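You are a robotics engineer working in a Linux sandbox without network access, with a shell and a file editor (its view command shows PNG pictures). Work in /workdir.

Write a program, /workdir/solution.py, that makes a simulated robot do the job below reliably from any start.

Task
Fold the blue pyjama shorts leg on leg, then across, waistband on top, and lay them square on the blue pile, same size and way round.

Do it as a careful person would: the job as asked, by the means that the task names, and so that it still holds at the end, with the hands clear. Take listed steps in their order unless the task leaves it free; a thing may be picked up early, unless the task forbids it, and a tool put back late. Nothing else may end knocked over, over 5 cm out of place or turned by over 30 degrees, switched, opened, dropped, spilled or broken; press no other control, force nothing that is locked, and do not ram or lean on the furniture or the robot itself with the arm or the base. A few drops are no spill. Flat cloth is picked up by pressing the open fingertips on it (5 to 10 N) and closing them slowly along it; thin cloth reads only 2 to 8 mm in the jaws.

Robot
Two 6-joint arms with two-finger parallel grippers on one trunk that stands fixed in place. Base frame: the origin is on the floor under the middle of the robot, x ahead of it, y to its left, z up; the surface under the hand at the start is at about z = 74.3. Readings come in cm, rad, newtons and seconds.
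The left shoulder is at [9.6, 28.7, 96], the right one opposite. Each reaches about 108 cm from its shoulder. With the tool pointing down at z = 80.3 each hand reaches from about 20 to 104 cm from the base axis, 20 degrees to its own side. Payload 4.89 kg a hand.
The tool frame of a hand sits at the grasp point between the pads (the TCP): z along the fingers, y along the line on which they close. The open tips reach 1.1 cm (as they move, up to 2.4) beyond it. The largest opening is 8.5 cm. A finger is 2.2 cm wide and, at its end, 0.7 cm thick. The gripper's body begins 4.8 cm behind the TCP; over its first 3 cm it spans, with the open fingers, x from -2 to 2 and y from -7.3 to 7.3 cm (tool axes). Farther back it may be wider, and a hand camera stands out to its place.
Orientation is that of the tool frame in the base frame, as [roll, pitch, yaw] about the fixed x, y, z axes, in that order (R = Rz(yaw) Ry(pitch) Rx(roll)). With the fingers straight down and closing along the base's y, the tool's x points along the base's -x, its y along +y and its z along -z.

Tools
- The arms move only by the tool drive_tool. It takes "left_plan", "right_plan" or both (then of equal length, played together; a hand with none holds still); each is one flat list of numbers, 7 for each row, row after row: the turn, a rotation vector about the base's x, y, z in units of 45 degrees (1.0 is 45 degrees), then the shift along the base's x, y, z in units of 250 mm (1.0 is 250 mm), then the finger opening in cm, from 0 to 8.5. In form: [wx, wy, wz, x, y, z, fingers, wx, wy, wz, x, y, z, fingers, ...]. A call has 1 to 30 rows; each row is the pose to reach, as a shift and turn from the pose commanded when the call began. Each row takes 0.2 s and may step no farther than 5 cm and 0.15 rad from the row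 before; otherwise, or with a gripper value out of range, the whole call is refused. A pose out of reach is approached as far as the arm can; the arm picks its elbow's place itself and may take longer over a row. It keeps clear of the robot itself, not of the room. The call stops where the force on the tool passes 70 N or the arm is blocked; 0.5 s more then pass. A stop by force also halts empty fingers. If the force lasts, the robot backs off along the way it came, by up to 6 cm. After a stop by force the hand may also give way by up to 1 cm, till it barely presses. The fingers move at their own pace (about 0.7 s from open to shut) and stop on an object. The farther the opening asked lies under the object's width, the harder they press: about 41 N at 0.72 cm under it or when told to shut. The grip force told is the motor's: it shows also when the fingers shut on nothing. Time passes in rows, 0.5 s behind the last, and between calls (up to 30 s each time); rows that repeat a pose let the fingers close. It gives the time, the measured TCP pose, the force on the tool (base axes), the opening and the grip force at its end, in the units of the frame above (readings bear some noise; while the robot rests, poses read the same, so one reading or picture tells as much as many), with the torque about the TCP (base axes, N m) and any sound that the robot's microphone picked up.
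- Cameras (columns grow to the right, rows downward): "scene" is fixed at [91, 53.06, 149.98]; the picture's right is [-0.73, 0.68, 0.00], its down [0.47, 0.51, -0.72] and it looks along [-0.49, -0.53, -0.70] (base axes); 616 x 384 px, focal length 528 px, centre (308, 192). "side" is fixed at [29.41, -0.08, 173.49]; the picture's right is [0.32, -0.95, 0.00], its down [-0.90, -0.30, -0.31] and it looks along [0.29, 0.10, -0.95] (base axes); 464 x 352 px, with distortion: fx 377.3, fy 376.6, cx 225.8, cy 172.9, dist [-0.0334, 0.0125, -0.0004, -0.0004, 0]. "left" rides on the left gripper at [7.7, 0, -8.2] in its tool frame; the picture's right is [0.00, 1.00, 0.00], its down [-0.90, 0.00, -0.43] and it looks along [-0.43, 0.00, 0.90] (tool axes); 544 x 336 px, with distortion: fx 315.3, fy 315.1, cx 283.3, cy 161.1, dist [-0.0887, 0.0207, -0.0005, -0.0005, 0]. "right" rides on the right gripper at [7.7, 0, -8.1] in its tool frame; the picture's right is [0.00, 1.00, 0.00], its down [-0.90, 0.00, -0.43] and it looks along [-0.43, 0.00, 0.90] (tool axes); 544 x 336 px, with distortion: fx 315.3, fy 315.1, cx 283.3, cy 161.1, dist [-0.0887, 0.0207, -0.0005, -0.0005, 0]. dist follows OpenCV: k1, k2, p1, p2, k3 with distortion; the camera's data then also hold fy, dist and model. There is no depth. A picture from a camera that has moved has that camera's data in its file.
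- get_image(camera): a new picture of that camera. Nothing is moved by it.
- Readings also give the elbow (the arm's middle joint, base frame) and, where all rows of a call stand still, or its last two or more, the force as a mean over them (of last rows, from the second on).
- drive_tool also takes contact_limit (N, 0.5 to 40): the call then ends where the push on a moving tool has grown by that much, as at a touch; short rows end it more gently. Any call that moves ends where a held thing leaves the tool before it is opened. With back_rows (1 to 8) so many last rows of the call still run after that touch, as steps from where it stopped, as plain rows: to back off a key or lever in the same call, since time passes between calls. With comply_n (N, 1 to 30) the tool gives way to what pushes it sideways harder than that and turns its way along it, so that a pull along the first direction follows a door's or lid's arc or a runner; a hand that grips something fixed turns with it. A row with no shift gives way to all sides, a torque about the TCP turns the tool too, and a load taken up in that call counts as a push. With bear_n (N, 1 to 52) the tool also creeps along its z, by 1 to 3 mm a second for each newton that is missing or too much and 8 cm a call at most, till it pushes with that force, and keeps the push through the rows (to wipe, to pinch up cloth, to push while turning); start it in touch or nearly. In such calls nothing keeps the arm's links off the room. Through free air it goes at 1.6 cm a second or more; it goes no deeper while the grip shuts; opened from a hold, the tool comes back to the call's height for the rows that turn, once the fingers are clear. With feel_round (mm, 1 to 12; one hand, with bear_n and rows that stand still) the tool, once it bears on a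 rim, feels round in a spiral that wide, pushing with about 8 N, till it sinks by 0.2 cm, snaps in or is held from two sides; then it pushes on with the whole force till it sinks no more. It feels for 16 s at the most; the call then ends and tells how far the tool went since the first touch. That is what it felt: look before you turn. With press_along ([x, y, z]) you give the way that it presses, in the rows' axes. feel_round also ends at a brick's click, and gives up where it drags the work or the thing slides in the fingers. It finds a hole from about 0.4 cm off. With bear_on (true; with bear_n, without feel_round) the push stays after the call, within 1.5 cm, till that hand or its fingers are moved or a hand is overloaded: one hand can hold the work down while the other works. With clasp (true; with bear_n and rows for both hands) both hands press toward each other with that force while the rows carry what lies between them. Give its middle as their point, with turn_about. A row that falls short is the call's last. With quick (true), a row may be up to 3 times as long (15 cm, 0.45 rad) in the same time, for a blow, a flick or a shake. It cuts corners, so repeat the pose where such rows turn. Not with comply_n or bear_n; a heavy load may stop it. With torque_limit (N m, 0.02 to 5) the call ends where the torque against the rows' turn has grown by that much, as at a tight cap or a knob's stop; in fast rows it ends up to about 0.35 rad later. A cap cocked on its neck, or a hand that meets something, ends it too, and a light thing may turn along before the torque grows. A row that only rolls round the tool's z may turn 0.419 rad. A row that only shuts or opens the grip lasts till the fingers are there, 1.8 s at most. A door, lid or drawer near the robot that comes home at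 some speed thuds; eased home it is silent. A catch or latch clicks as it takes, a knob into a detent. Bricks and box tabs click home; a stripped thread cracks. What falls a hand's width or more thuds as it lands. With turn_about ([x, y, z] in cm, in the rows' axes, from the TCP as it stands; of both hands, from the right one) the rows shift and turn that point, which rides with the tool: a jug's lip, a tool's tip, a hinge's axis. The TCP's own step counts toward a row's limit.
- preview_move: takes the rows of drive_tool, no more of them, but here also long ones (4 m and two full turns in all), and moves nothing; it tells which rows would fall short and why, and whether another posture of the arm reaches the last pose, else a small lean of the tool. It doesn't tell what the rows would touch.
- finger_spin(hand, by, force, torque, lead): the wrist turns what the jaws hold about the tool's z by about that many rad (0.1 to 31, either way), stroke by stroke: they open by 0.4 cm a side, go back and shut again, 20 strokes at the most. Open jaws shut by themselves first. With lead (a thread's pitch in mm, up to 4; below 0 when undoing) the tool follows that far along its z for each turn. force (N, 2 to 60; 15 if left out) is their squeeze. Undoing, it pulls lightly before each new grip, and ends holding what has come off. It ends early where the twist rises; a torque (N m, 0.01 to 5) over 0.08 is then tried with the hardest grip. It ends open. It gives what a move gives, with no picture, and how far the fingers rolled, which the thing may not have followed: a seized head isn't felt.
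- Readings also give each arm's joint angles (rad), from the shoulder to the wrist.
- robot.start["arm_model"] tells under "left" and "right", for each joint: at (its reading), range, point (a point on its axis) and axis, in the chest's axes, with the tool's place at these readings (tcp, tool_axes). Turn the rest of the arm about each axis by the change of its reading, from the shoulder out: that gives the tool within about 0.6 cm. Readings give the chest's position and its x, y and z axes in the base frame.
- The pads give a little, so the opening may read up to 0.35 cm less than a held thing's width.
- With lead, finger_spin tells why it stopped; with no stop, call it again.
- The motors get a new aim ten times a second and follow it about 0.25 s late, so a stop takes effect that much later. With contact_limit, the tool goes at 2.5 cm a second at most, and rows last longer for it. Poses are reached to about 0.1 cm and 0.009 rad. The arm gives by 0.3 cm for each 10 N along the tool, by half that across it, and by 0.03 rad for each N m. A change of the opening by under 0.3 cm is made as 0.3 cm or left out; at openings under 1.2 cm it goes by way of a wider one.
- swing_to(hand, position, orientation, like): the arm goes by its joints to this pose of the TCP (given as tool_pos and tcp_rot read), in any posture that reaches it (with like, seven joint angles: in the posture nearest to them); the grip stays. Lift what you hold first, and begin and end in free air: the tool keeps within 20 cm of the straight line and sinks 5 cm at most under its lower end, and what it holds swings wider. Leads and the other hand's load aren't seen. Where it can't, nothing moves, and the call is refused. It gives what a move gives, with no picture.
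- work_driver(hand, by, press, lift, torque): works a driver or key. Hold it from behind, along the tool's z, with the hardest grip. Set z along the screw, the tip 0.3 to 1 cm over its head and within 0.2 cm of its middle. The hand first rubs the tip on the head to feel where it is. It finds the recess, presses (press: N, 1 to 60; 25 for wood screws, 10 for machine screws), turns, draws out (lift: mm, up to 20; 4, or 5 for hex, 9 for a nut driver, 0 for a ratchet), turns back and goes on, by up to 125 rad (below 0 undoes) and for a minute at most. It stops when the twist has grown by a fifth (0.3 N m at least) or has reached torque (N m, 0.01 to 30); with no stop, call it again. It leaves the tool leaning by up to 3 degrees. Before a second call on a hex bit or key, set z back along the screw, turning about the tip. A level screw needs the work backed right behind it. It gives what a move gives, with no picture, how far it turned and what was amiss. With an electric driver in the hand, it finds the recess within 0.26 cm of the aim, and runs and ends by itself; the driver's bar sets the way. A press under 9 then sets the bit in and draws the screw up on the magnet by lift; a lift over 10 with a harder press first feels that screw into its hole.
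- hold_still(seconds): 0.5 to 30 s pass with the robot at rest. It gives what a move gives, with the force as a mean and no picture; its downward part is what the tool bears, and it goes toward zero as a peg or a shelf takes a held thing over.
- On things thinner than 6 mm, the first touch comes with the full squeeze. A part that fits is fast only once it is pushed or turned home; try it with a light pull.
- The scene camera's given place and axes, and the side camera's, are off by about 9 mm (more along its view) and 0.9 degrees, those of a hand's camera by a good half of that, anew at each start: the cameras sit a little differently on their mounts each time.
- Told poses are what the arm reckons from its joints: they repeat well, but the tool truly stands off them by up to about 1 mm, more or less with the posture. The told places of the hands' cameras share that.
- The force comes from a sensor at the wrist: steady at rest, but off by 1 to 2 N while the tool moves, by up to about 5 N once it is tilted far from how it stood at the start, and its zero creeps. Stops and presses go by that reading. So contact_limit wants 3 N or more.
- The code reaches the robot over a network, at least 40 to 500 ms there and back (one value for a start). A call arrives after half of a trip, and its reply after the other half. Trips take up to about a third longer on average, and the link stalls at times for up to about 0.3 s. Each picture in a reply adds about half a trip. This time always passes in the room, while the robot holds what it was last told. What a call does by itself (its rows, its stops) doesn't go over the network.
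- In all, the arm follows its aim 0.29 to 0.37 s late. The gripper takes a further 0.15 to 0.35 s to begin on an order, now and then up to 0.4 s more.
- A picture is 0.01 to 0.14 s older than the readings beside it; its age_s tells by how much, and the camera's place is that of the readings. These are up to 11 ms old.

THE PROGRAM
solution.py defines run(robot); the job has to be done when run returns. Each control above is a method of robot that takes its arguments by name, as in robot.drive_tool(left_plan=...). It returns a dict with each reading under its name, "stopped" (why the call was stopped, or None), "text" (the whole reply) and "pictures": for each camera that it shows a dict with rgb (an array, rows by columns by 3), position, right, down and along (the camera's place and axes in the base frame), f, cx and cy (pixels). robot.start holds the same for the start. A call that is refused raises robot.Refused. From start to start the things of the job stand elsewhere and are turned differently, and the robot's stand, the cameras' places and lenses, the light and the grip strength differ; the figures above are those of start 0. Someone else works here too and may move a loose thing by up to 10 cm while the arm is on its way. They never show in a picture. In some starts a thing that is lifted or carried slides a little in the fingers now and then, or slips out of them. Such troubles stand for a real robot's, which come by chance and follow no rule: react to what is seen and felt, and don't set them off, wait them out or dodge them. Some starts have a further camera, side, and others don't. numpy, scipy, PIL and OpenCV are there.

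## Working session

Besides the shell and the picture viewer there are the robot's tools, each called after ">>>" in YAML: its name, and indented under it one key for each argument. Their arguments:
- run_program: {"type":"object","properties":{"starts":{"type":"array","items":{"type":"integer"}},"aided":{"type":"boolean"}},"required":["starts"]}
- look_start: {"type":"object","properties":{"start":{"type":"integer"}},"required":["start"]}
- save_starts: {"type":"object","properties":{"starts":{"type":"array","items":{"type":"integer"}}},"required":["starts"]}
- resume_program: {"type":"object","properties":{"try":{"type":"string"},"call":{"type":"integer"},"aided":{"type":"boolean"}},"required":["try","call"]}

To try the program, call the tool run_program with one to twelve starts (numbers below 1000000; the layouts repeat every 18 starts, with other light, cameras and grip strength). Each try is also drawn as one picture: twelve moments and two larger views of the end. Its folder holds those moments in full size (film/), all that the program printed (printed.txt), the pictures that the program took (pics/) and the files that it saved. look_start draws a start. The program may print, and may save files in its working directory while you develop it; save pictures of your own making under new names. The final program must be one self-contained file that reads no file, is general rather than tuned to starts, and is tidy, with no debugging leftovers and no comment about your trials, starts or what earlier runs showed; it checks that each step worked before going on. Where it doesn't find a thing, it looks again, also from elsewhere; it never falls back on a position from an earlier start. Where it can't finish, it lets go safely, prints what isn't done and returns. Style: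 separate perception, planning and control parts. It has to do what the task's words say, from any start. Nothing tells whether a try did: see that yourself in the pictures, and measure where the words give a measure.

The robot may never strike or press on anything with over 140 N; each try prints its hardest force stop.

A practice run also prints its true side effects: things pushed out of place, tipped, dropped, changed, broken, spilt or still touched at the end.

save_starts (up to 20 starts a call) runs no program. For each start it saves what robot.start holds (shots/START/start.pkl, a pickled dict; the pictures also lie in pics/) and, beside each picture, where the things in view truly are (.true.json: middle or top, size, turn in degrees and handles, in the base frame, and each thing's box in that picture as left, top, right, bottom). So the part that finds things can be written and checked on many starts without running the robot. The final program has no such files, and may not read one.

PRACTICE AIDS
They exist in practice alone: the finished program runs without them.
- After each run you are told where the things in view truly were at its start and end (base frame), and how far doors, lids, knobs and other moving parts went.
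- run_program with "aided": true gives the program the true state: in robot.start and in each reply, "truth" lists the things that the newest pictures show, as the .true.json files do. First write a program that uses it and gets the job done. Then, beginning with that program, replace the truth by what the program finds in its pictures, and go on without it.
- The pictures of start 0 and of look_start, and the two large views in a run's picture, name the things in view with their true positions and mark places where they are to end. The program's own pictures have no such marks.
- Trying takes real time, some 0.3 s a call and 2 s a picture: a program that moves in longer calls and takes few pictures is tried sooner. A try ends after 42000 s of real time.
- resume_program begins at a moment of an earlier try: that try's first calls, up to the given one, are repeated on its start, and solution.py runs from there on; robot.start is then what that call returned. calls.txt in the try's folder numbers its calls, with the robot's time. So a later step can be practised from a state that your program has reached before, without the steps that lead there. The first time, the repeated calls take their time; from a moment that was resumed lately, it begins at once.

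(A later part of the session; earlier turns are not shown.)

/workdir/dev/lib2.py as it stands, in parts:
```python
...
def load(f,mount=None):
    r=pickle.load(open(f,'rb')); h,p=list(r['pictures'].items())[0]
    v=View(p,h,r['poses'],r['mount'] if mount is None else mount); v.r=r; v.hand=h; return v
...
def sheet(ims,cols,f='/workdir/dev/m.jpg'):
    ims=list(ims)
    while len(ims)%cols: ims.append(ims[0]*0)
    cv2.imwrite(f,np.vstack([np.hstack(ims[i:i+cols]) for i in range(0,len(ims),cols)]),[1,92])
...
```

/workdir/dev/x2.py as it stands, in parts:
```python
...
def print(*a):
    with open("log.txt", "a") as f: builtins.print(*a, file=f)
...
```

```bash
cd /workdir/dev; cat src/5_task.py; cat e12.py; cat tail.py; cat mkr.py mk.py
```

```text
# ======================================================================================
# The job
# ======================================================================================

ROUGH_TABLE_Z = 74.3
PILE_HEIGHT = 3.0


class Job:
    def __init__(self, robot):
        self.arms = Arms(robot)
        self.table = None
        self.pile = None

    # ---- looking

    def go(self, *moves, step=4.5):
        self.arms.move(*self.table.choose(self.arms.poses, [moves]), step=step)

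    def survey(self):
        """Find the table, the pile and the shorts, and calibrate the hand cameras."""
        arms, z, views = self.arms, ROUGH_TABLE_Z, []
        for move in plan_overview(z):
            arms.move(move)
            views += [arms.look(hand) for hand in HANDS]
        patches = find_patches(views[2:], z + 2, (70, 0), (55, 85))[:2]
        if len(patches) < 2:
            raise Setback("the shorts and the pile are not both in view")
        pile, heap = sorted(patches, key=lambda patch: fit_outline(FOLDED, patch)[1])
        front, depth = find_table_edges(views[2:], z, (pile.middle + heap.middle) / 2)
        front.origin = front.world((0, front.local(pile.edge)[:, 1].max()))
        self.table = table = Table(z, front, depth, find_plants(views, z, front, depth))

        bare = 14, front.local(heap.edge)[:, 1].max() + 16
        self.go({"left": table.at("left", *bare, 9, -45, 5)})
        table.z = arms.press({"left": table.at("left", *bare, 0, -45, 5)}, 5, clearance=3)["left"]
        self.go({"left": table.at("left", *bare, 20, -60, OPEN)})

        groups = {hand: [] for hand in HANDS}
        for moves in plan_calibration({"left": heap.middle, "right": pile.middle}, table.z):
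            views = []
            for move in moves:
                self.go(move)
                views += [arms.look(hand) for hand in HANDS]
            for hand in HANDS:
                groups[hand].append([view for view in views if view.hand == hand])
        for hand in HANDS:
            arms.mount[hand] = estimate_mount(groups[hand], table.z + PILE_HEIGHT)
        pile = find_patches(groups["right"][0], table.z + PILE_HEIGHT, pile.middle, (25, 25))[0]
        self.pile = fit_outline(FOLDED, pile)[0]
        return self.shorts_in(groups["left"][0], heap.middle, 25)

    def shorts_in(self, views, middle, radius):
        centre = FOLDED.mean(0)
        pile = self.pile.world(FOLDED + 2.5 * unit(FOLDED - centre))
        patches = find_patches(views, self.table.z + 0.5, middle, (radius, radius), without=pile)
        if not patches:
            raise Setback("the shorts are not in view")
        return patches[0]

    def see(self, places, height=42, yaw=0):
        """The shorts, as seen from above these places (by hand, in the table's frame)."""
        places = {hand: self.table.front.world(place) for hand, place in places.items()}
        self.go({hand: self.table.above(hand, xy, height, yaw) for hand, xy in places.items()})
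        return self.shorts_in([self.arms.look(hand) for hand in places],
                              np.mean(list(places.values()), axis=0), 50)

    # ---- handling

    def take(self, corners):
        """Pinch corners that lie on the table, after a second look from close by."""
        def plan():
            return plan_grasps(self.table, self.arms.poses,
                               {hand: pose(corner.inset(inset), self.table.z + 0.15, corner.inward, gap=5)
                                for hand, corner in corners.items()})

        for inset in (2.2, 3.0, 4.0):
            self.arms.move(plan()[0])
            corners = {hand: self.shorts_in([self.arms.look(hand)], corner.tip, 20)
                       .corner(corner.inward + 180, corner.tip) for hand, corner in corners.items()}
            log("take", corners)
            corners = {hand: corners[hand] for hand in self.arms.pinch(plan()[1])}
            if not corners:
                return
        raise Setback("a corner would not be pinched")

    def let_go(self):
        """Put down whatever is held in the middle of the free room."""
        table, arms = self.table, self.arms
        arms.holding.clear()
        middle = plan_spread(table)[0] + (18, 0)
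        span = np.clip(arms.span - 3, 26, 40)
        arms.move({hand: within_reach(hand, shifted(p, up=max(0, table.z + 22 - p[Z])))
                   for hand, p in arms.poses.items()})
        self.go(plan_line(table, middle, 0, span, 45), plan_line(table, middle + (10, 0), 0, span, 10))
        arms.release({hand: table.front.heading + 90 * SIDE[hand] for hand in HANDS}, gap=OPEN)
        return self.see({"left": middle + (0, 16), "right": middle - (0, 16)})

    def drop(self, hand):
        """Let go of what a hand holds, close above the table."""
        here = self.arms.poses[hand]
        self.go({hand: within_reach(hand, pose(here[XY], self.table.z + 7, here[YAW]))})
        self.arms.release({hand: here[YAW] + 180})

    def put_down(self, place):
        """Draw the right hand's corner out to a place on the table; returns it as it lies there."""
        table, arms = self.table, self.arms
        self.go({"right": table.at("right", *place - (9, 2), 12, 140)},
                {"right": table.at("right", *place, 1.5, 160)}, step=3.5)
        arms.release({"right": table.front.heading})
        xy = table.front.world(place)
        return self.shorts_in([arms.look("right")], xy, 20).corner(table.front.heading - 20, xy)

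    def take_heap(self, heap):
        """Pinch the top of the heap with the left hand."""
        table, arms = self.table, self.arms
        for offset in ((4, 6), (3, 4), (0, 0)):
            spot = heap.middle + offset @ table.front.axes
            hover, grasp = plan_grasps(table, arms.poses, {"left": pose(spot, table.z, table.front.heading, gap=4)})
            arms.move(hover, {"left": shifted(hover["left"], up=-2, gap=4)})
            if not arms.pinch(grasp, clearance=4.5, force=4):
                return
        raise Setback("the heap would not be pinched")

    def take_lowest(self):
        """Hang the shorts from the left hand, and take the end that trails with the right."""
        table = self.table
        a, b = plan_spread(table)[0] + (12, -8)
        self.go({"left": table.at("left", a, b - 10, 58, 0), "right": table.at("right", a, -24, 25, 0, OPEN)})
        self.go({"left": table.at("left", a, b - 6, 42, 0)}, {"left": table.at("left", a, b + 36, 17, -30)}, step=3.5)
        shorts = self.see({"right": (a, b)}, height=38)
        self.take({"right": shorts.corner(table.front.heading - 90)})

    def lay_out(self, start):
        """Lift the shorts, draw them wide and lay them down. Returns how far apart they let the hands go."""
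        table, arms = self.table, self.arms
        self.go(plan_line(table, start, 0, min(arms.span - 1, 54), 48))
        arms.tighten(59, 1)
        span = arms.span
        log("span", span)
        self.go(plan_line(table, start, 0, min(span, 55), 48),
                plan_line(table, start + (27, 0), 0, min(span, 55), 20), step=4)
        return span

    def spread(self):
        """Change from corner to corner until the shorts hang by both hems and lay their waistband flat.

        Returns the right hem's corner and the waistband's corners; the left hem stays in its hand.
        """
        table = self.table
        middle, hem = plan_spread(table)
        older = "left"
        for _ in range(6):
            span = self.lay_out(middle)
            if span > 50:
                free, corners = "right", {"right": self.put_down(hem)}
            else:
                free, corners = older, {}
                self.drop(free)
            shorts = self.see({free: middle + (10, 0)}, height=44)
            *ends, width = shorts.straight_side(table.front.heading + 180)
            ends = dict(zip(HANDS, ends))
            apex = shorts.corner(table.front.heading + 180)
            log("laid", span, width, ends, apex, corners)
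            if span > 56 and 31 < width < 43:
                return corners["right"], ends
            changer = older
            if span > 50 and width > 28:
                apex = ends[older]
            elif span > 50:
                changer = "left" if table.front.local(apex.tip)[1] > middle[1] else "right"
            if changer != free:
                self.go({free: table.at(free, *hem, 14, 90, OPEN)})
                self.drop(changer)
            self.take({**corners, changer: apex})
            older = OTHER[changer]
        raise Setback("the shorts would not spread")

    def pair_legs(self, hem, waist):
        """Fold the left leg on to the right one, corner on corner."""
        table, arms, ahead = self.table, self.arms, self.table.front.heading
        self.take({"right": waist["left"]})
        middle = table.front.local((waist["left"].tip + waist["right"].tip) / 2)
        under = {"left": hem, "right": waist["right"]}
        ends = {hand: table.front.local(corner.inset(2.6)) for hand, corner in under.items()}
        self.go({"left": table.at("left", *middle + (39, 3), 27, 70, lean=15),
                 "right": table.at("right", *middle + (2, 0), 15, V["pair"] / 2 - 22, lean=30)},
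                *({hand: table.at(hand, *ends[hand] + (0, short), height, yaw, lean=15)
                   for hand, yaw in (("left", 125), ("right", V["pair"]))} for short, height in ((3, 7), (0, 1.6))),
                step=3.5)
        arms.release({hand: corner.inward + 180 for hand, corner in under.items()})
        return under

    def smooth(self, corners):
        """Lift both legs by their side seams, so that they hang smooth, and draw them on to the table."""
        table, arms = self.table, self.arms
        inset, gap, force = V["double"]
        hover, grasps = plan_grasps(table, arms.poses, {
            hand: pose(corner.inset(inset), table.z + 0.2, corner.inward + 180 * (hand == "left"), gap=gap)
            for hand, corner in corners.items()}, flips=[0])
        arms.move(hover)
        arms.look("left"), arms.look("right")
        if arms.pinch(grasps, force=force):
            raise Setback("the paired corners were missed")
        arms.look("left"), arms.look("right")
        left, right = grasps["left"][XY], grasps["right"][XY]
        source = Frame((left + right) / 2, bearing(left - right) - 90)
        end = Frame(table.front.world((max(14, 42 - table.front.origin[0]), 26)), table.front.heading + 20)

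        def hands(at, span, height):
            return {hand: within_reach(hand, pose(at.world((0, SIDE[hand] * span / 2)), table.z + height,
                                                  p[YAW] + wrap(at.heading - source.heading)))
                    for hand, p in grasps.items()}

        span = arms.span - 2
        self.go(*(hands(source.blend(end.moved(10), u), span, min(33, 70 * u)) for u in np.linspace(0.2, 1, 5)))
        arms.tighten(47, 0.5)
        span = arms.span
        log("seam", span)
        self.go(hands(end.moved(26), span, 30), hands(end.moved(24), span, 24), hands(end.moved(2), span, 3),
                hands(end, span, 1), step=3)
        arms.release({hand: end.heading + SIDE[hand] * 135 for hand in HANDS})

    def see_halved(self):
        shorts = self.see({"left": (22, 42), "right": (28, 12)})
        frame, error = fit_outline(HALVED, shorts, [self.table.front.heading - 90])
        log("halved", shorts.area, shorts.whole, frame, error)
        return shorts, frame, error

    def fold_on_pile(self, shorts, frame, line=26.5, end=24.0):
        """Lift the halved shorts by the line of the cross fold, and draw them on to the pile."""
        table, arms, pile = self.table, self.arms, self.pile
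        local = frame.local(shorts.points)
        across = local[np.abs(local[:, 0] + line) < 1.5, 1]
        held = {"left": across.max() - 2.2, "right": across.min() + V["cross"][0]}
        hover, grasps = plan_grasps(table, arms.poses, {
            hand: pose(frame.world((-line, side)), table.z + 0.4, frame.heading + 90, gap=V["cross"][1])
            for hand, side in held.items()})
        log("cross", held, grasps)
        arms.move(hover)
        if arms.pinch(grasps, force=V["cross"][2]):
            raise Setback("the line of the cross fold was missed")
        arms.look("left"), arms.look("right")
        source = Frame(frame.world((-line, 0)), frame.heading)

        def hands(at, height, lean=0, splay=10):
            return {hand: within_reach(hand, pose(
                at.world((0, side)), table.z + PILE_HEIGHT + height,
                grasps[hand][YAW] + wrap(at.heading - frame.heading),
                np.array([lean, -SIDE[hand] * splay]) @ at.axes), 80.5) for hand, side in held.items()}

        def carry(ahead, first):
            return [hands(source.blend(pile.moved(ahead), u), 30) for u in np.linspace(first, 1, 5)]

        arms.move(*table.choose(arms.poses, (carry(*option) for option in product(range(2, -10, -1), (0, 0.2, 0.4)))),
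                  step=3.5)
        arms.robot.get_image(camera="scene")
        arms.move(*table.choose(arms.poses, ([hands(pile.moved(-end), 1.8, lean, 5)] for lean in range(30, -21, -10))),
                  step=2.5)
        arms.look("right")
        arms.release({hand: pile.heading + 180 for hand in HANDS}, gap=2.5)
def go(spy):
    j, s = restore(spy); a, t = j.arms, j.table; m = plan_spread(t)[0]; H = t.front.heading
    def tag(x): spy.tag = x
    def mv(*x, **k): log("margin", round(t.margin(a.poses, x))); a.move(*x, **k)
    W = np.array([max(52, 92 - t.front.origin[0]), 35.0])
    def line(d, z, span=55, yaw=50): return plan_line(t, W - (d, 0), 0, span, z, yaw)
    def see(): mv({"left": t.above("left", t.front.world(W - (42, 0)), 58), "right": t.at("right", 20, -12, 25, 0, OPEN)}); return j.shorts_in([a.look("left")], t.front.world(W - (28, 0)), 45)
    tag("tent"); mv(line(22, 54), line(0, 54, 54))
    mv(line(4, 48), line(24, 30), line(30, 21, 61), step=3.5)
    mv(line(29, 15, 61), line(24, 5, 60), line(26, 2, 58), line(38, 1.5, 55), line(48, 1.2, 48), step=2.5)
    a.release({h: H + SIDE[h] * 130 for h in HANDS})
    tag("flat"); sh = see()
    L = t.front.local(sh.edge); top = L[:, 0].max(); Wc = L[L[:, 0] > top - 6]; N = t.front.world((top, (Wc[:, 1].min() + Wc[:, 1].max()) / 2))
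    Q = L[(L[:, 0] < top - 20) & (abs(L[:, 1] - W[1]) < 10)]; C = t.front.world(Q[Q[:, 0].argmax()]); F = Frame(C, bearing(N - C)); P = F.local(sh.points)
    I = {h: F.local(Patch(sh.points[(P[:, 1] * SIDE[h] > 0) & (P[:, 0] < -5)], None, True).corner(F.heading + 180 + SIDE[h] * 35).tip) for h in HANDS}; log("#", F.local(N), I)
    x = -46 + F.local(N)[0]
    p = {h: pose(F.world(I[h] + (3.2, SIDE[h] * 2.2)), t.z + 0.7, F.heading - 90 * SIDE[h], -30 * SIDE[h] * F.axes[1], 1.5) for h in HANDS}
    mv({h: shifted(q, up=12) for h, q in p.items()}); log("#", a.press(p, 4, 2)); here = a.poses
    q = {h: within_reach(h, shifted(here[h], F.world((x, SIDE[h] * 2.4)) - here[h][XY])) for h in HANDS}
    for h in HANDS: q[h][Z] += 0.02 * distance(q[h][LEAN], here[h][LEAN])
    mv(q, step=1.5); a.look("right"); mv({h: shifted(q[h], up=3) for h in HANDS}, {h: within_reach(h, shifted(q[h], 10 * SIDE[h] * F.axes[1], up=10)) for h in HANDS})
    sh = see(); P = F.local(sh.points); P = P[abs(P[:, 1]) < 4]; N = F.world((P[:, 0].max(), 0)); x = max(P[P[:, 1] > 1.5, 0].min(), P[P[:, 1] < -1.5, 0].min()) + 4.2; log("#", P[:, 0].max(), P[:, 0].min())
    tag("centre"); hover, g = plan_grasps(t, a.poses, {"right": pose(F.world((x - 1, 0)), t.z + 0.2, F.heading, gap=8.5), "left": pose(N - 5 * F.axes[0], t.z + 0.2, F.heading, gap=7)})
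    a.move(hover); a.look("right"); a.pinch(g, force=10); a.look("left"); a.look("right"); log("# w", a.thickness("left"), a.thickness("right"))
    l, r = g["left"][XY], g["right"][XY]; E = Frame((l + r) / 2, bearing(l - r) - 90)
    def hands(at, span, z, lean=0): return {h: within_reach(h, pose(at.world((0, SIDE[h] * span / 2)), t.z + z, p[YAW], lean * at.axes[0])) for h, p in g.items()}
    span = a.span - 1
    mv(hands(E.moved(5), span, 25), hands(E.moved(27), span, 32), step=3.5); a.tighten(span + 6, 1); span = a.span; log("# span", span, distance(l, r)); spy.get_image("scene")
    mv(hands(E.moved(30), span, 30), hands(E.moved(26), span, 24), hands(E.moved(3), span, 3, 30), hands(E.moved(1), span, 1.2, 30), step=3)
    a.release({h: E.heading + 180 for h in HANDS}, gap=3)
    tag("half"); mv({"left": t.above("left", t.front.world(W - (42, 15)), 54), "right": t.at("right", 20, -22, 25, 0, OPEN)}); a.look("left"); spy.get_image("scene")


# ---- dev wrapper
import pickle, time, traceback, inspect, builtins
def log(*a):
    with open("log.txt", "a") as f: builtins.print(*a, file=f)
np.set_printoptions(precision=2, suppress=True, linewidth=200)
class Spy:
    def __init__(s, robot): s.r = robot; s.start = robot.start; s.Refused = robot.Refused; s.n = 0; s.t0 = time.time(); s.truth = None; s.job = None; s.tag = ""; s.note(robot.start)
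    def where(s): return "/".join(f.function for f in inspect.stack(0)[::-1] if f.filename == inspect.stack(0)[0].filename and f.function not in ("run", "where", "_drive", "drive_tool", "get_image", "look", "go", "<module>"))
    def note(s, r):
        for t in r.get("truth") or []:
            if "lies_open" in t: s.truth = t
    def drive_tool(s, **kw):
        r = s.r.drive_tool(**kw); s.n += 1
        n = len(kw.get("left_plan", kw.get("right_plan"))) // 7
        log(f"{s.n} t={r['t']:.0f} {s.tag}:{s.where()} n={n}", *(f"| {h[0]} {np.array(r[h+'_tool_pos'])} F{np.array(r[h+'_contact_force'])} w{r[h+'_opening']} g{r[h+'_gripper_force']}" for h in HANDS if h + "_plan" in kw), "STOP " + r["stopped"][:70] if r["stopped"] else "")
        with open("text.txt", "a") as f: f.write(f"--- {s.n}\n{r['text']}\n")
        return r
    def get_image(s, camera):
        r = s.r.get_image(camera=camera); s.n += 1; s.note(r); j = s.job
        d = dict(r, where=s.where(), poses=j.arms.poses, mount=j.arms.mount.get(camera))
        pickle.dump(d, open(f"r{s.n:03d}_{camera}_{s.tag or s.where().split('/')[-1]}.pkl", "wb")); return r
    def __getattr__(s, k): s.n += 1; return getattr(s.r, k)
def run(robot):
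    spy = Spy(robot)
    try: go(spy)
    except Exception as e: log(traceback.format_exc()); builtins.print(repr(e)[:200])
    log("real", time.time() - spy.t0)
# mkr.py run exp.py -> solution.py that restores the survey of that run's starts (for resume_program)
import sys,glob,pickle,re,numpy as np
S={}
for d in glob.glob(f'/workdir/runs/{sys.argv[1]}_*'):
    l=[l for l in open(d+'/log.txt') if re.match(r'\d\d\.\d+ Frame',l)]
    if not l: continue
    n=[float(x) for x in re.findall(r'-?\d+\.?\d*',l[0].replace('float64',''))]
    R={h:pickle.load(open(sorted(glob.glob(d+f'/r*_{h}_*.pkl'))[-1],'rb')) for h in ('left','right')}
    S[float(pickle.load(open(glob.glob(d+'/r*_scene_*.pkl')[0],'rb'))['pictures']['scene']['position'][0])]=(int(d.split('start')[1]),n,{h:R[h]['mount'].tolist() for h in R})
src=''.join(open(f).read() for f in sorted(glob.glob('/workdir/dev/src/[1-5]*.py')))
open('/workdir/solution.py','w').write(src+open('/workdir/dev/tail.py').read()+f'STATE={S}\n'+'''
def restore(spy):
    j = spy.job = Job(spy); a = j.arms
    if "left_tool_pos" not in a.reading: a.reading = spy.r.hold_still(seconds=0.5)
    cx = spy.r.get_image(camera="scene")["pictures"]["scene"]["position"][0]; spy.n += 1
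    s, n, m = STATE[min(STATE, key=lambda c: abs(c - cx))]
    j.table = Table(n[0], Frame(np.array(n[1:3]), n[3]), n[4], np.array([n[6:8] + 8 * toward(q) for q in range(0, 360, 20)])); j.pile = Frame(np.array(n[8:10]), n[10])
    for h in HANDS:
        a.mount[h] = np.array(m[h]); w = a.thickness(h); a.gap[h] = 0.0 if w < 1.3 else min(w, OPEN)
        if EMPTY < w < 1.3: a.holding.add(h)
    return j, s
'''+open('/workdir/dev/'+sys.argv[2]).read())
# mk.py exp.py starts... -> solution.py
import sys,glob,pickle
sig=[float(pickle.load(open(f'/workdir/shots/{s}/start.pkl','rb'))['pictures']['scene']['position'][0]) for s in sys.argv[2:]]
src=''.join(open(f).read() for f in sorted(glob.glob('/workdir/dev/src/[1-5]*.py')))
open('/workdir/solution.py','w').write(src+open('/workdir/dev/tail.py').read()+f'SIG={sig}\n'+open('/workdir/dev/'+sys.argv[1]).read())
```

```bash
cd /workdir
cd dev; cat ort.py raw.py lg.py e8.py dry.py; ls ../runs | tail -30; ls ../runs/023*; cat ../runs/023*/log.txt | cut -c1-220
```

```text
# ort.py run starts regex cols cell [radius] : merged top view round the shorts' true middle
from lib2 import *
import re
run,starts,pat,cols,cell=sys.argv[1],sys.argv[2].split(','),sys.argv[3].split(','),int(sys.argv[4]),float(sys.argv[5]); R=np.array(eval(sys.argv[6])) if sys.argv[6:] else np.array((24,33)); ims=[]
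if starts==['all']: starts=sorted((d.split('start')[1] for d in glob.glob(f'/workdir/runs/{run}_*')),key=lambda x:int(x.split('_')[0]))
for s,p in product(starts,pat):
    vs=[load(f) for f in files(run,s,'*') if re.search(p,os.path.basename(f)) and 'scene' not in f]
    T=[t for v in vs for t in v.r.get('truth') or [] if 'own_corners' in t]
    if not T: continue
    t=T[-1]; c=np.array(t['centre']); z=min(q[2] for q in t['own_corners']+[t['neck']])+.5
    P=grid(c[:2]-R,c[:2]+R-1e-6,cell); acc=0; W=1e-9
    for v in vs:
        w=(v.sample(v.clear,P,z)>.99)/(0.1+(distance(P,v.eye[:2])/(v.eye[2]-z))**2)**8; im=v.sample(v.rgb,P,z); im=im/np.median(v.rgb[v.cloth>0],0)*(.35,.45,.7); acc=acc+w[...,None]*im; W=W+w
    o=np.ascontiguousarray(np.clip(acc/W[...,None]*255,0,255).astype(np.uint8)[::-1,::-1,::-1])
    for i,q in enumerate(t['own_corners']+[t['neck']]): cv2.circle(o,tuple(int(x) for x in ((c[:2]+R-q[:2])/cell)[::-1]),4,[(0,0,255),(255,0,255),(0,255,0),(255,255,0),(0,255,255)][i],2)
    cv2.line(o,(5,25),(5+int(10/cell),25),(0,0,0),2); ims.append(label(o,s+' '+p))
sheet(ims,cols)
# raw.py run starts regex cols scale
from lib2 import *
import re
run,starts,pat,cols,sc=sys.argv[1],sys.argv[2].split(','),sys.argv[3],int(sys.argv[4]),float(sys.argv[5]); ims=[]
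if starts==['all']: starts=sorted((d.split('start')[1] for d in glob.glob(f'/workdir/runs/{run}_*')),key=lambda x:int(x.split('_')[0]))
for s in starts:
    for f in files(run,s,'*'):
        if not re.search(pat,os.path.basename(f)): continue
        r=pickle.load(open(f,'rb')); h,p=list(r['pictures'].items())[0]; o=p['rgb'].astype(float)
        o=np.ascontiguousarray(np.clip(o*245/np.percentile(o,97).clip(150),0,255).astype(np.uint8)[:,:,::-1])
        if h in HANDS:
            v=load(f)
            for t in r.get('truth') or []:
                if 'own_corners' in t:
                    for i,c in enumerate(t['own_corners']+[t['neck']]): cv2.circle(o,tuple(int(x) for x in v.project(np.array(c))),5,[(0,0,255),(255,0,255),(0,255,0),(255,255,0),(0,255,255)][i],2)
            o=o[::-1,::-1]
        ims.append(label(cv2.resize(o,(int(544*sc),int(336*sc)),interpolation=cv2.INTER_AREA),s+' '+os.path.basename(f)[1:-4]))
sheet(ims,cols)
# lg.py run [starts] : compact digest of each log
import sys,glob,re
for d in sorted(glob.glob(f'/workdir/runs/{sys.argv[1]}_*'),key=lambda d:int(d.split('start')[1].split('_')[0])):
    s=d.split('start')[1]
    if sys.argv[2:] and s not in sys.argv[2:]: continue
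    out=[]; L=open(d+'/log.txt').read().split('\n'); t=0
    for l in L:
        if m:=re.match(r'\d+ t=(\d+)',l): t=m.group(1)
        if l.startswith('variant'): out.append('v'+l.split()[1])
        elif re.search(r'pinch n=1 ',l): out.append(l.split()[0]+':'+','.join(h+w+'/'+g for h,w,g in re.findall(r'\| (\w) .*? w([-\d.]+) g(\d+)',l)))
        elif l.startswith(('span','seam')): out.append('%s%.0f'%(l[:4],float(l.split()[1])))
        elif l.startswith('laid'): out.append('wd%.0f'%float(l.split()[2]))
        elif l.startswith('#'): out.append(l)
        elif re.match(r'  File.*, in (?!run|go|choose)',l): out.append('<'+l.split()[-1])
        elif 'Setback:' in l or 'Error' in l: out.append(l.split(':',1)[-1][:40])
    print(s,f't={t}',*out)
V = {}
def go(spy):
    j = spy.job = Job(spy); arms = j.arms
    k = int(np.argmin(abs(np.array(SIG) - spy.start["pictures"]["scene"]["position"][0])))
    V.update(pair=45, double=[(3, 6, 6), (3, 8.5, 8), (4, 7, 12)][k % 3],
             cross=[(1, 6, 6), (1.5, 8.5, 6), (1, 8.5, 14), (2.2, 6, 14)][k // 3])
    log("variant", k, V)
    def tag(t): spy.tag = t
    old = arms.tighten
    def tighten(*a): old(*a); spy.get_image("scene")
    arms.tighten = tighten
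    tag("survey"); heap = j.survey(); log(j.table.z, j.table.front, j.table.depth, len(j.table.plants), j.table.plants.mean(0), j.pile)
    try:
        tag("lowest"); j.take_heap(heap); j.take_lowest()
        tag("spread"); r = j.spread()
    except Setback:
        log(traceback.format_exc())
        if arms.reading["t"] > 220: raise
        tag("again"); s = j.let_go(); j.take({"left": s.corner(j.table.front.heading + 110)}); j.take_lowest()
        tag("spread"); r = j.spread()
    tag("pair"); c = j.pair_legs(*r)
    tag("paired"); j.go({"right": j.table.at("right", 12, -15, 25, 0, OPEN)}); j.see({"left": (22, 24)})
    tag("smooth"); j.smooth(c)
    tag("half"); s, f, e = j.see_halved()
    tag("cross"); j.fold_on_pile(s, f)
    tag("end"); c = j.pile.world((-13.5, -15))
    for yaw in (90, -60):
        j.go({"left": j.table.at("left", 15, 35, 25, 0, OPEN), "right": within_reach("right", viewpoint(c, j.table.z + 40, yaw, 5))}); arms.look("right")
# kinematic dry run: fake robot + fake perception, on measured layouts
from lib2 import *
import builtins; builtins.log=lambda *a: None
LAY={0:((27.1,-6.3),-3.5,(93.8,65.6),(71.8,-14.6),-14.5),1:((28.7,-10.8),-3,(94.9,60.4),(77.8,-22),-22.4),2:((24.9,-23.9),1,(85.5,54.8),(68.3,-22),12),4:((53.3,-10.5),-2,(116.3,65.6),(90.6,-11.6),15.4),6:((43.6,-28),-2,(106.6,46.3),(84.3,-29.3),12.8),7:((25.6,-11.6),-5.5,(95.4,61.5),(60.6,-16.2),-8.3),12:((51.9,-18),5,(105.3,60.3),(93,-14.7),5.2),13:((23.5,-16.4),-0.5,(86,62.6),(60.4,-16.8),7),14:((30.7,-21.3),6,(84.3,59.1),(67.7,-17.5),29.7),15:((37.1,-20.9),1.5,(97,61.3),(73.4,-19.6),15.7),16:((40.2,13.9),-2.5,(104.3,86),(87.6,5.8),-13.8),17:((49.7,-20.2),-5.5,(117.7,53),(95.7,-26.9),-8.4)}
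class FA(Arms):
    def __init__(s): s.P={'left':pose((55,30),105,0,gap=8.5),'right':pose((55,-30),105,0,gap=8.5)}; s.holding=set(); s.t=0; s.taut=0; s.robot=s; s.gap={}
    def get_image(s,**k): pass
    def drive_tool(s,**k):
        for h in k: s.P[h[:-5]][GAP]=0
    poses=property(lambda s:{h:p.copy() for h,p in s.P.items()})
    def _drive(s,rows,**k):
        for h,r in rows.items():
            t,a=tool_frame(np.vstack([s.P[h],r])); assert distance(t[1:],t[:-1]).max()<5 and Rotation.from_matrix(a[1:]@a[:-1].transpose(0,2,1)).magnitude().max()<.15
            st=Posture(h,r).stretch.max()
            if st>81.2: print('  STRETCH',h,st,s.tag)
            s.P[h]=pose_of_tool(h,*tool_frame(r[-1]),r[-1,GAP])
        s.t+=len(r)*.2+.7
    def thickness(s,h): return .4
    def look(s,h): s.t+=.4
    def push(s,h): return max(0,(74.3-s.P[h][Z])/.03)
    def feel(s,m):
        for h in m: s.P[h][Z]=74.3
    def tighten(s,longest,slack):
        l,r=s.P.values(); w=unit(l[XY]-r[XY]); d=min(longest,s.taut.pop(0))-s.span
        s.move({h:shifted(p,SIDE[h]*w*d/2) for h,p in s.P.items()},step=.5)
def setup(n):
    o,hd,pl,pc,yaw=LAY[n]; j=Job.__new__(Job); j.arms=FA(); j.pile=Frame(np.array(pc),yaw); f=Frame(np.array(o),hd)
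    j.table=Table(74,f,71,np.array([pl+9*toward(a) for a in range(0,360,20)])); j.Q=[]
    class P:
        def straight_side(s,o): l,r=s.corner(o-45),s.corner(o+45); return l,r,distance(l.tip,r.tip)
        def corner(s,outward,near=None):
            if near is not None: return Corner(near,wrap(outward+180),90)
            return Corner(f.world(j.Q.pop(0)),wrap(outward+180),90)
    j.shorts_in=lambda *a:P()
    return j,f
if __name__=='__main__':
  for n,v in product(LAY,(1,)):
    builtins.V=dict(put=(0,150)[v],pair=(-100,45)[v],spot=(4,6),double=(3,6,6),cross=(1.5,6,6))
    j,f=setup(n); a=j.arms; m,hem=plan_spread(j.table)
    try:
        a.tag='lowest'; j.Q=[m+(16,-3)]; j.take_heap(Patch(f.world([[20,24]]),None,True)); j.take_lowest()
        a.tag='spread'; a.taut=[38,54,61,55,61,63,43]; W=[m+(0,19),m+(0,-19),m]
        j.Q=[m+(12,15)]*3+W+[m+(5,-10)]*3+W+[m+(5,10)]*3+W; r=j.spread()
        a.tag='pair'; c=j.pair_legs(*r)
        a.tag='smooth'; j.smooth(c)
        a.tag='see'; j.see({"left": (22, 42), "right": (28, 12)})
        G=Frame(np.zeros(2),f.heading-83); G.origin=f.world((14,26))-G.world((-23,-22))
        pts=grid((-30,-27.2),(-20,0),.2).reshape(-1,2)
        a.tag='cross'; j.fold_on_pile(Patch(G.world(pts),None,True),G); a.tag='letgo'; j.let_go(); print(n,'ok',round(a.t),m,hem)
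    except Setback as e:
        import traceback; print(n,v,a.tag,e,m,hem,len(a.taut or []),[t.line[:40] for t in traceback.extract_tb(e.__traceback__)][1:3])
010_start16
010_start17
010_start2
010_start4
010_start6
010_start7
011_start0
011_start1
011_start12
011_start13
011_start14
011_start15
011_start16
011_start17
011_start2
011_start4
011_start6
011_start7
012_start14
013_start13
014_start14
015_start13
016_start14
017_start14
018_start14
019_start14
020_start14
021_start14
022_start14
023_start14
calls.txt
film
film.png
log.txt
pics
printed.txt
r008_left_flat.pkl
r015_right_flat.pkl
r018_left_flat.pkl
r020_right_centre.pkl
r027_left_centre.pkl
r028_right_centre.pkl
r032_scene_centre.pkl
r037_left_half.pkl
r038_scene_half.pkl
solution.py
text.txt
margin 2
2 t=126 tent:mv/move n=13 | l [ 84.22  46.62 130.28] F[-0.6 -1.8 -0.9] w0.37 g35.4 | r [ 89.36  -7.59 129.77] F[ 0.6  0.6 -1.9] w0.4 g9.4 
margin -4
3 t=130 tent:mv/move n=14 | l [54.96 47.06 97.68] F[ 0.2 -0.9 -0.6] w0.37 g34.4 | r [ 61.33 -13.63  97.65] F[-0.1  0.8 -0.5] w0.4 g9.2 
margin 5
4 t=135 tent:mv/move n=20 | l [37.96 38.69 77.74] F[0.5 0.3 0.2] w0.37 g34.8 | r [42.8  -9.08 77.89] F[ 0.3 -0.4 -0.5] w0.4 g9.9 
5 t=136 tent:release/move n=1 | l [38.01 38.68 77.64] F[ 0.4  0.3 -0.3] w3.97 g0.1 | r [42.82 -9.08 77.66] F[ 0.  -0.1  0.1] w3.97 g0.1 
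6 t=138 tent:release/move n=5 | l [35.75 40.73 88.57] F[ 0.2  0.1 -0.9] w3.97 g0.1 | r [ 41.08 -11.61  88.72] F[-0.4  0.  -0.6] w4.0 g0.1 
margin 12
7 t=141 flat:see/mv/move n=10 | l [ 38.98  14.72 123.65] F[-0.4  0.3 -0.7] w8.53 g0.2 | r [ 51.91 -31.21 100.29] F[-0.4  0.  -0.4] w8.53 g0.0 
# [24.41 -0.  ] {'left': array([-13.43,  10.86]), 'right': array([-13.16, -11.73])}
margin 11
9 t=144 flat:mv/move n=13 | l [45.21 31.29 88.83] F[ 0.  -0.8 -0.1] w1.52 g0.0 | r [47.4   2.01 88.95] F[ 0.6  0.6 -0.4] w1.49 g0.1 
10 t=146 flat:press/move n=3 | l [45.22 31.22 79.04] F[ 0.  -0.2 -0.1] w1.52 g0.1 | r [47.46  1.96 79.05] F[ 0.2  0.9 -0.6] w1.49 g0.0 
11 t=147 flat:press/move n=3 | l [45.26 31.36 77.06] F[-0.4 -0.6  0.2] w1.52 g0.1 | r [47.41  1.95 76.97] F[0.  0.8 0.6] w1.49 g0.0 
12 t=148 flat:press/move n=1 | l [45.25 31.35 76.94] F[ 0.  -1.   1.8] w1.52 g0.0 | r [47.4   1.95 76.92] F[0.3 1.2 2. ] w1.49 g0.1 
13 t=149 flat:press/move n=1 | l [45.25 31.35 76.91] F[ 0.3 -0.9  3.4] w1.52 g0.0 | r [47.42  1.95 76.92] F[0.2 1.3 2.9] w1.49 g0.0 
# {'left': np.float64(74.94839755601731), 'right': np.float64(74.94641102720884)}
margin 2
14 t=152 flat:mv/move n=11 | l [34.95 19.6  77.16] F[ 0.1  0.3 -0.4] w1.52 g0.4 | r [35.03 12.66 76.89] F[1.9 0.  2.2] w1.49 g0.2 
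margin 3
16 t=154 flat:mv/move n=4 | l [34.29 29.53 87.38] F[ 0.1 -0.5 -0.8] w1.52 g0.1 | r [35.59  2.79 86.84] F[-0.3  1.2 -0.6] w1.49 g0.0 
margin 10
17 t=157 flat:see/mv/move n=13 | l [ 38.93  14.76 123.47] F[ 0.  -0.2 -0.5] w8.53 g0.2 | r [ 51.96 -31.21 100.29] F[ 0.6  0.  -0.7] w8.53 g0.0 
# 22.42701555078824 -24.50116042902308
19 t=160 centre:move n=12 | l [73.72 18.85 87.49] F[-0.6 -0.3  0.1] w8.53 g0.0 | r [38.41 16.61 87.45] F[-0.4 -0.2  0.1] w8.53 g0.0 
21 t=162 centre:pinch/press/move n=3 | l [73.78 18.84 77.99] F[-0.2 -0.3  0.6] w7.04 g0.0 | r [38.43 16.5  77.52] F[-0.5 -0.4  0.2] w8.53 g0.0 
22 t=163 centre:pinch/press/move n=3 | l [73.81 18.85 76.04] F[-0.2 -0.4  1.2] w7.04 g0.2 | r [38.43 16.55 75.49] F[-0.4 -0.1  0.8] w8.53 g0.0 
23 t=164 centre:pinch/press/move n=1 | l [73.82 18.85 75.94] F[-0.8 -0.2  4.3] w7.07 g0.9 | r [38.44 16.58 75.37] F[-0.3 -0.6  4. ] w8.53 g0.7 
24 t=165 centre:pinch/press/move n=1 | l [73.82 18.83 75.88] F[-2.3  0.   9.7] w7.13 g3.3 | r [38.43 16.59 75.34] F[-0.1 -0.8  8.5] w8.56 g1.5 
25 t=167 centre:pinch n=6 | l [73.83 18.83 76.72] F[-1.7  0.7 10.6] w1.55 g2.5 | r [38.47 16.62 76.69] F[-0.8 -0.1  8.5] w1.52 g3.0 
26 t=173 centre:pinch n=1 | l [73.81 18.86 76.72] F[-1.   0.3 10.4] w0.59 g27.1 | r [38.48 16.63 76.69] F[ 0.2 -0.2  9. ] w0.56 g4.7 
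# w 0.59 0.56
margin 2
29 t=178 centre:mv/move n=15 | l [ 74.64  -7.98 108.03] F[-1.   0.  -1.3] w0.56 g25.6 | r [ 40.59 -10.36 108.13] F[-0.3 -0.4 -2. ] w0.4 g35.2 
30 t=180 centre:tighten/feel n=7 | l [ 76.47  -7.86 108.07] F[-1.2 -0.5 -1. ] w0.56 g26.4 | r [ 38.71 -10.5  108.11] F[ 1.6  0.  -1.8] w0.4 g35.0 STOP stopped in row 7 (right hand): the force on the tool changed by as mu
31 t=182 centre:tighten/move n=1 | l [ 76.01  -7.86 108.06] F[-0.6 -0.3 -1.9] w0.56 g25.8 | r [ 39.18 -10.53 108.09] F[ 0.2 -0.1 -1.1] w0.4 g35.1 
# span 37.17040567191561 35.424430749248906
margin 2
33 t=186 centre:mv/move n=17 | l [74.62 19.11 77.56] F[-0.7 -1.2  0. ] w0.56 g26.0 | r [37.45 16.63 77.55] F[-0.2 -2.1 -0.3] w0.4 g34.8 
34 t=188 centre:release/move n=1 | l [74.63 19.11 77.43] F[ 0.1 -0.6 -0.4] w2.94 g0.0 | r [37.46 16.6  77.54] F[-0.9 -1.1 -0.7] w3.01 g0.0 
35 t=189 centre:release/move n=5 | l [74.48 22.13 88.41] F[ 0.5 -0.6 -0.7] w2.94 g0.1 | r [37.25 19.6  88.51] F[-0.8 -0.8 -0.6] w3.01 g0.1 
margin 4
36 t=193 half:mv/move n=15 | l [ 41.47  -0.23 119.58] F[ 0.7  0.3 -1.1] w8.53 g0.0 | r [ 52.97 -41.21 100.29] F[-0.5 -0.3 -0.8] w8.53 g0.2 
real 619.7575674057007
```

```bash
cd /workdir/dev; cat lib2.py; python ort.py 023 14 left_half 1 0.1
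```

```text
import sys,glob,pickle,time,os; sys.path.insert(0,'/workdir/dev')
exec(''.join(open(f).read() for f in sorted(glob.glob('/workdir/dev/src/[1-5]*.py'))))
np.set_printoptions(precision=2,suppress=True,linewidth=200)
def load(f,mount=None):
    r=pickle.load(open(f,'rb')); h,p=list(r['pictures'].items())[0]
    v=View(p,h,r['poses'],r['mount'] if mount is None else mount); v.r=r; v.hand=h; return v
def files(run,s,pat): return sorted(glob.glob(f'/workdir/runs/{run}_start{s}/r*_{pat}.pkl'))
def top(v,places,z,mask=False):
    im=v.rgb*(0.5+0.5*v.clear[...,None]) if mask else v.rgb
    return np.ascontiguousarray(np.clip(v.sample(im,places,z)*255,0,255).astype(np.uint8)[::-1,::-1,::-1])
def sheet(ims,cols,f='/workdir/dev/m.jpg'):
    ims=list(ims)
    while len(ims)%cols: ims.append(ims[0]*0)
    cv2.imwrite(f,np.vstack([np.hstack(ims[i:i+cols]) for i in range(0,len(ims),cols)]),[1,92])
def label(im,t): cv2.putText(im,str(t),(4,14),0,0.5,(0,0,220),1); return im
```

View /workdir/dev/m.jpg

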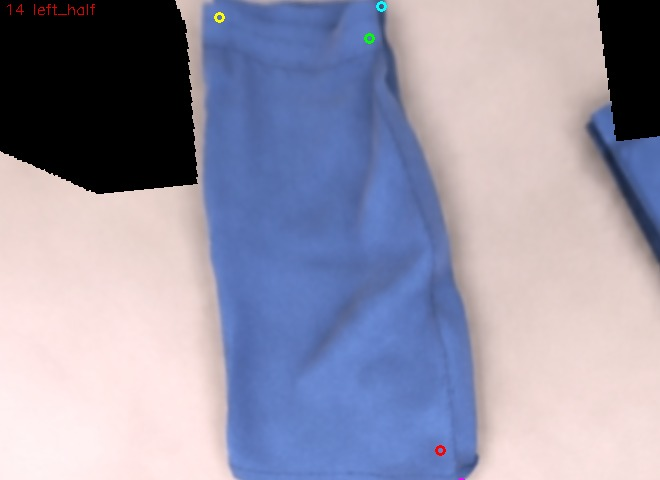

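```bash
cd /workdir/dev; python - <<'E'
from lib2 import *
ims=[]
for n in ('r032_scene_centre','r038_scene_half'):
    r=pickle.load(open(f'/workdir/runs/023_start14/{n}.pkl','rb')); p=r['pictures']['scene']
    t=[t for t in r['truth'] if 'own_corners' in t]
    for q in r['truth']: print(q)
    c=np.array(t[0]['centre'])-p['position']; u=np.array([c@p['right'],c@p['down']])/(c@p['along'])*p['f']+[p['cx'],p['cy']]
    x,y=np.clip(u.astype(int)-(130,110),0,(616-260,384-220)); ims.append(cv2.resize(p['rgb'][y:y+220,x:x+260,::-1],None,fx=2.5,fy=2.5,interpolation=cv2.INTER_CUBIC))
sheet(ims,2)
E
```

```text
{'name': 'blue pyjama shorts', 'centre': [57.4, -9.4, 96.4], 'corners': [[77.3, -16.4, 93.1], [79.8, -4.0, 94.7], [34.1, -9.3, 88.1], [32.5, -14.5, 87.9]], 'top_z': 109.2, 'own_corners': [[35.9, -10.0, 84.5], [32.7, -14.5, 86.4], [77.5, -16.1, 92.2], [80.0, -5.5, 90.2]], 'lies_open': 0.21, 'neck': [80.2, -7.4, 107.0]}
{'name': 'folded pyjama shorts', 'centre': [63.7, -37.6, 76.4], 'size': [31.7, 27.8, 1.6], 'yaw': -60.0, 'tilt': 0, 'foot_top_z': [75.6, 77.2]}
{'name': 'blue pyjama shorts', 'centre': [56.4, 8.2, 75.2], 'corners': [[79.6, 2.8, 75.7], [79.6, 19.2, 75.0], [33.0, 18.2, 74.4], [33.1, -5.9, 75.3]], 'top_z': 79.7, 'own_corners': [[35.4, -2.8, 74.2], [32.1, -4.9, 74.8], [76.6, 4.3, 79.1], [79.8, 3.1, 74.8]], 'lies_open': 0.44, 'neck': [78.7, 19.3, 76.4]}
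{'name': 'folded pyjama shorts', 'centre': [63.7, -37.6, 76.4], 'size': [31.7, 27.8, 1.6], 'yaw': -60.0, 'tilt': 0, 'foot_top_z': [75.6, 77.2]}
{'name': 'folded pyjama shorts', 'centre': [61.0, -37.2, 74.8], 'size': [31.7, 27.8, 1.6], 'yaw': -63.0, 'tilt': 0, 'foot_top_z': [73.7, 75.8]}
```

View /workdir/dev/m.jpg

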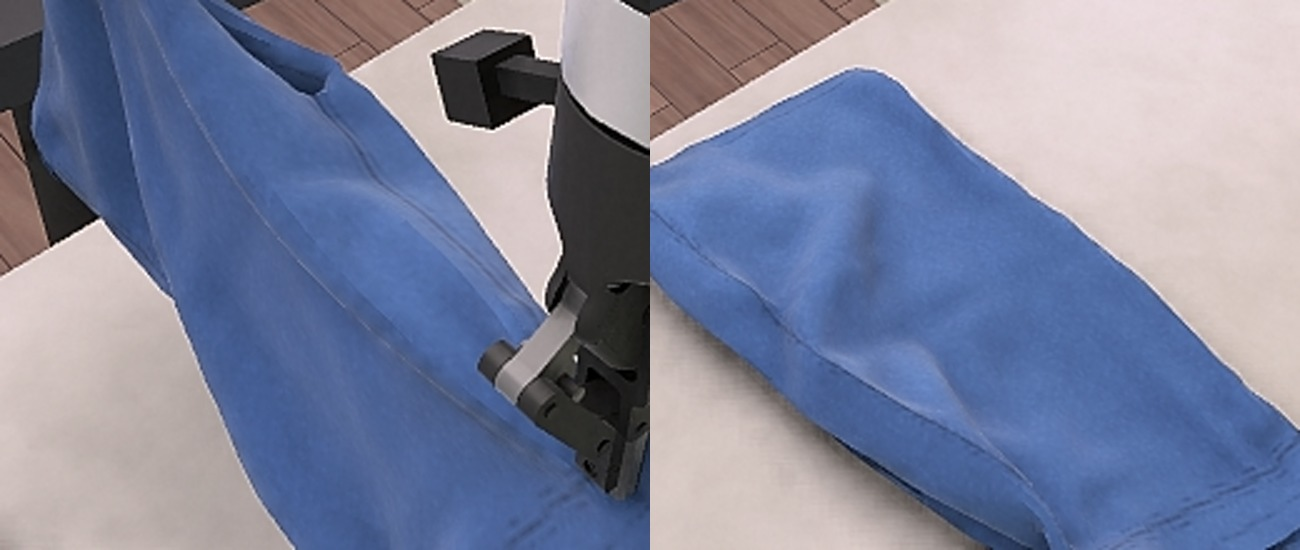

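```bash
cd /workdir/dev; ls ../runs/023_start14/film; python raw.py 023 14 'flat|t_centre|left_half' 3 0.9
```

```text
00_120s.png
01_123s.png
02_130s.png
03_138s.png
04_146s.png
05_154s.png
06_162s.png
07_173s.png
08_182s.png
09_193s.png
10_193s.png
11_193s.png
```

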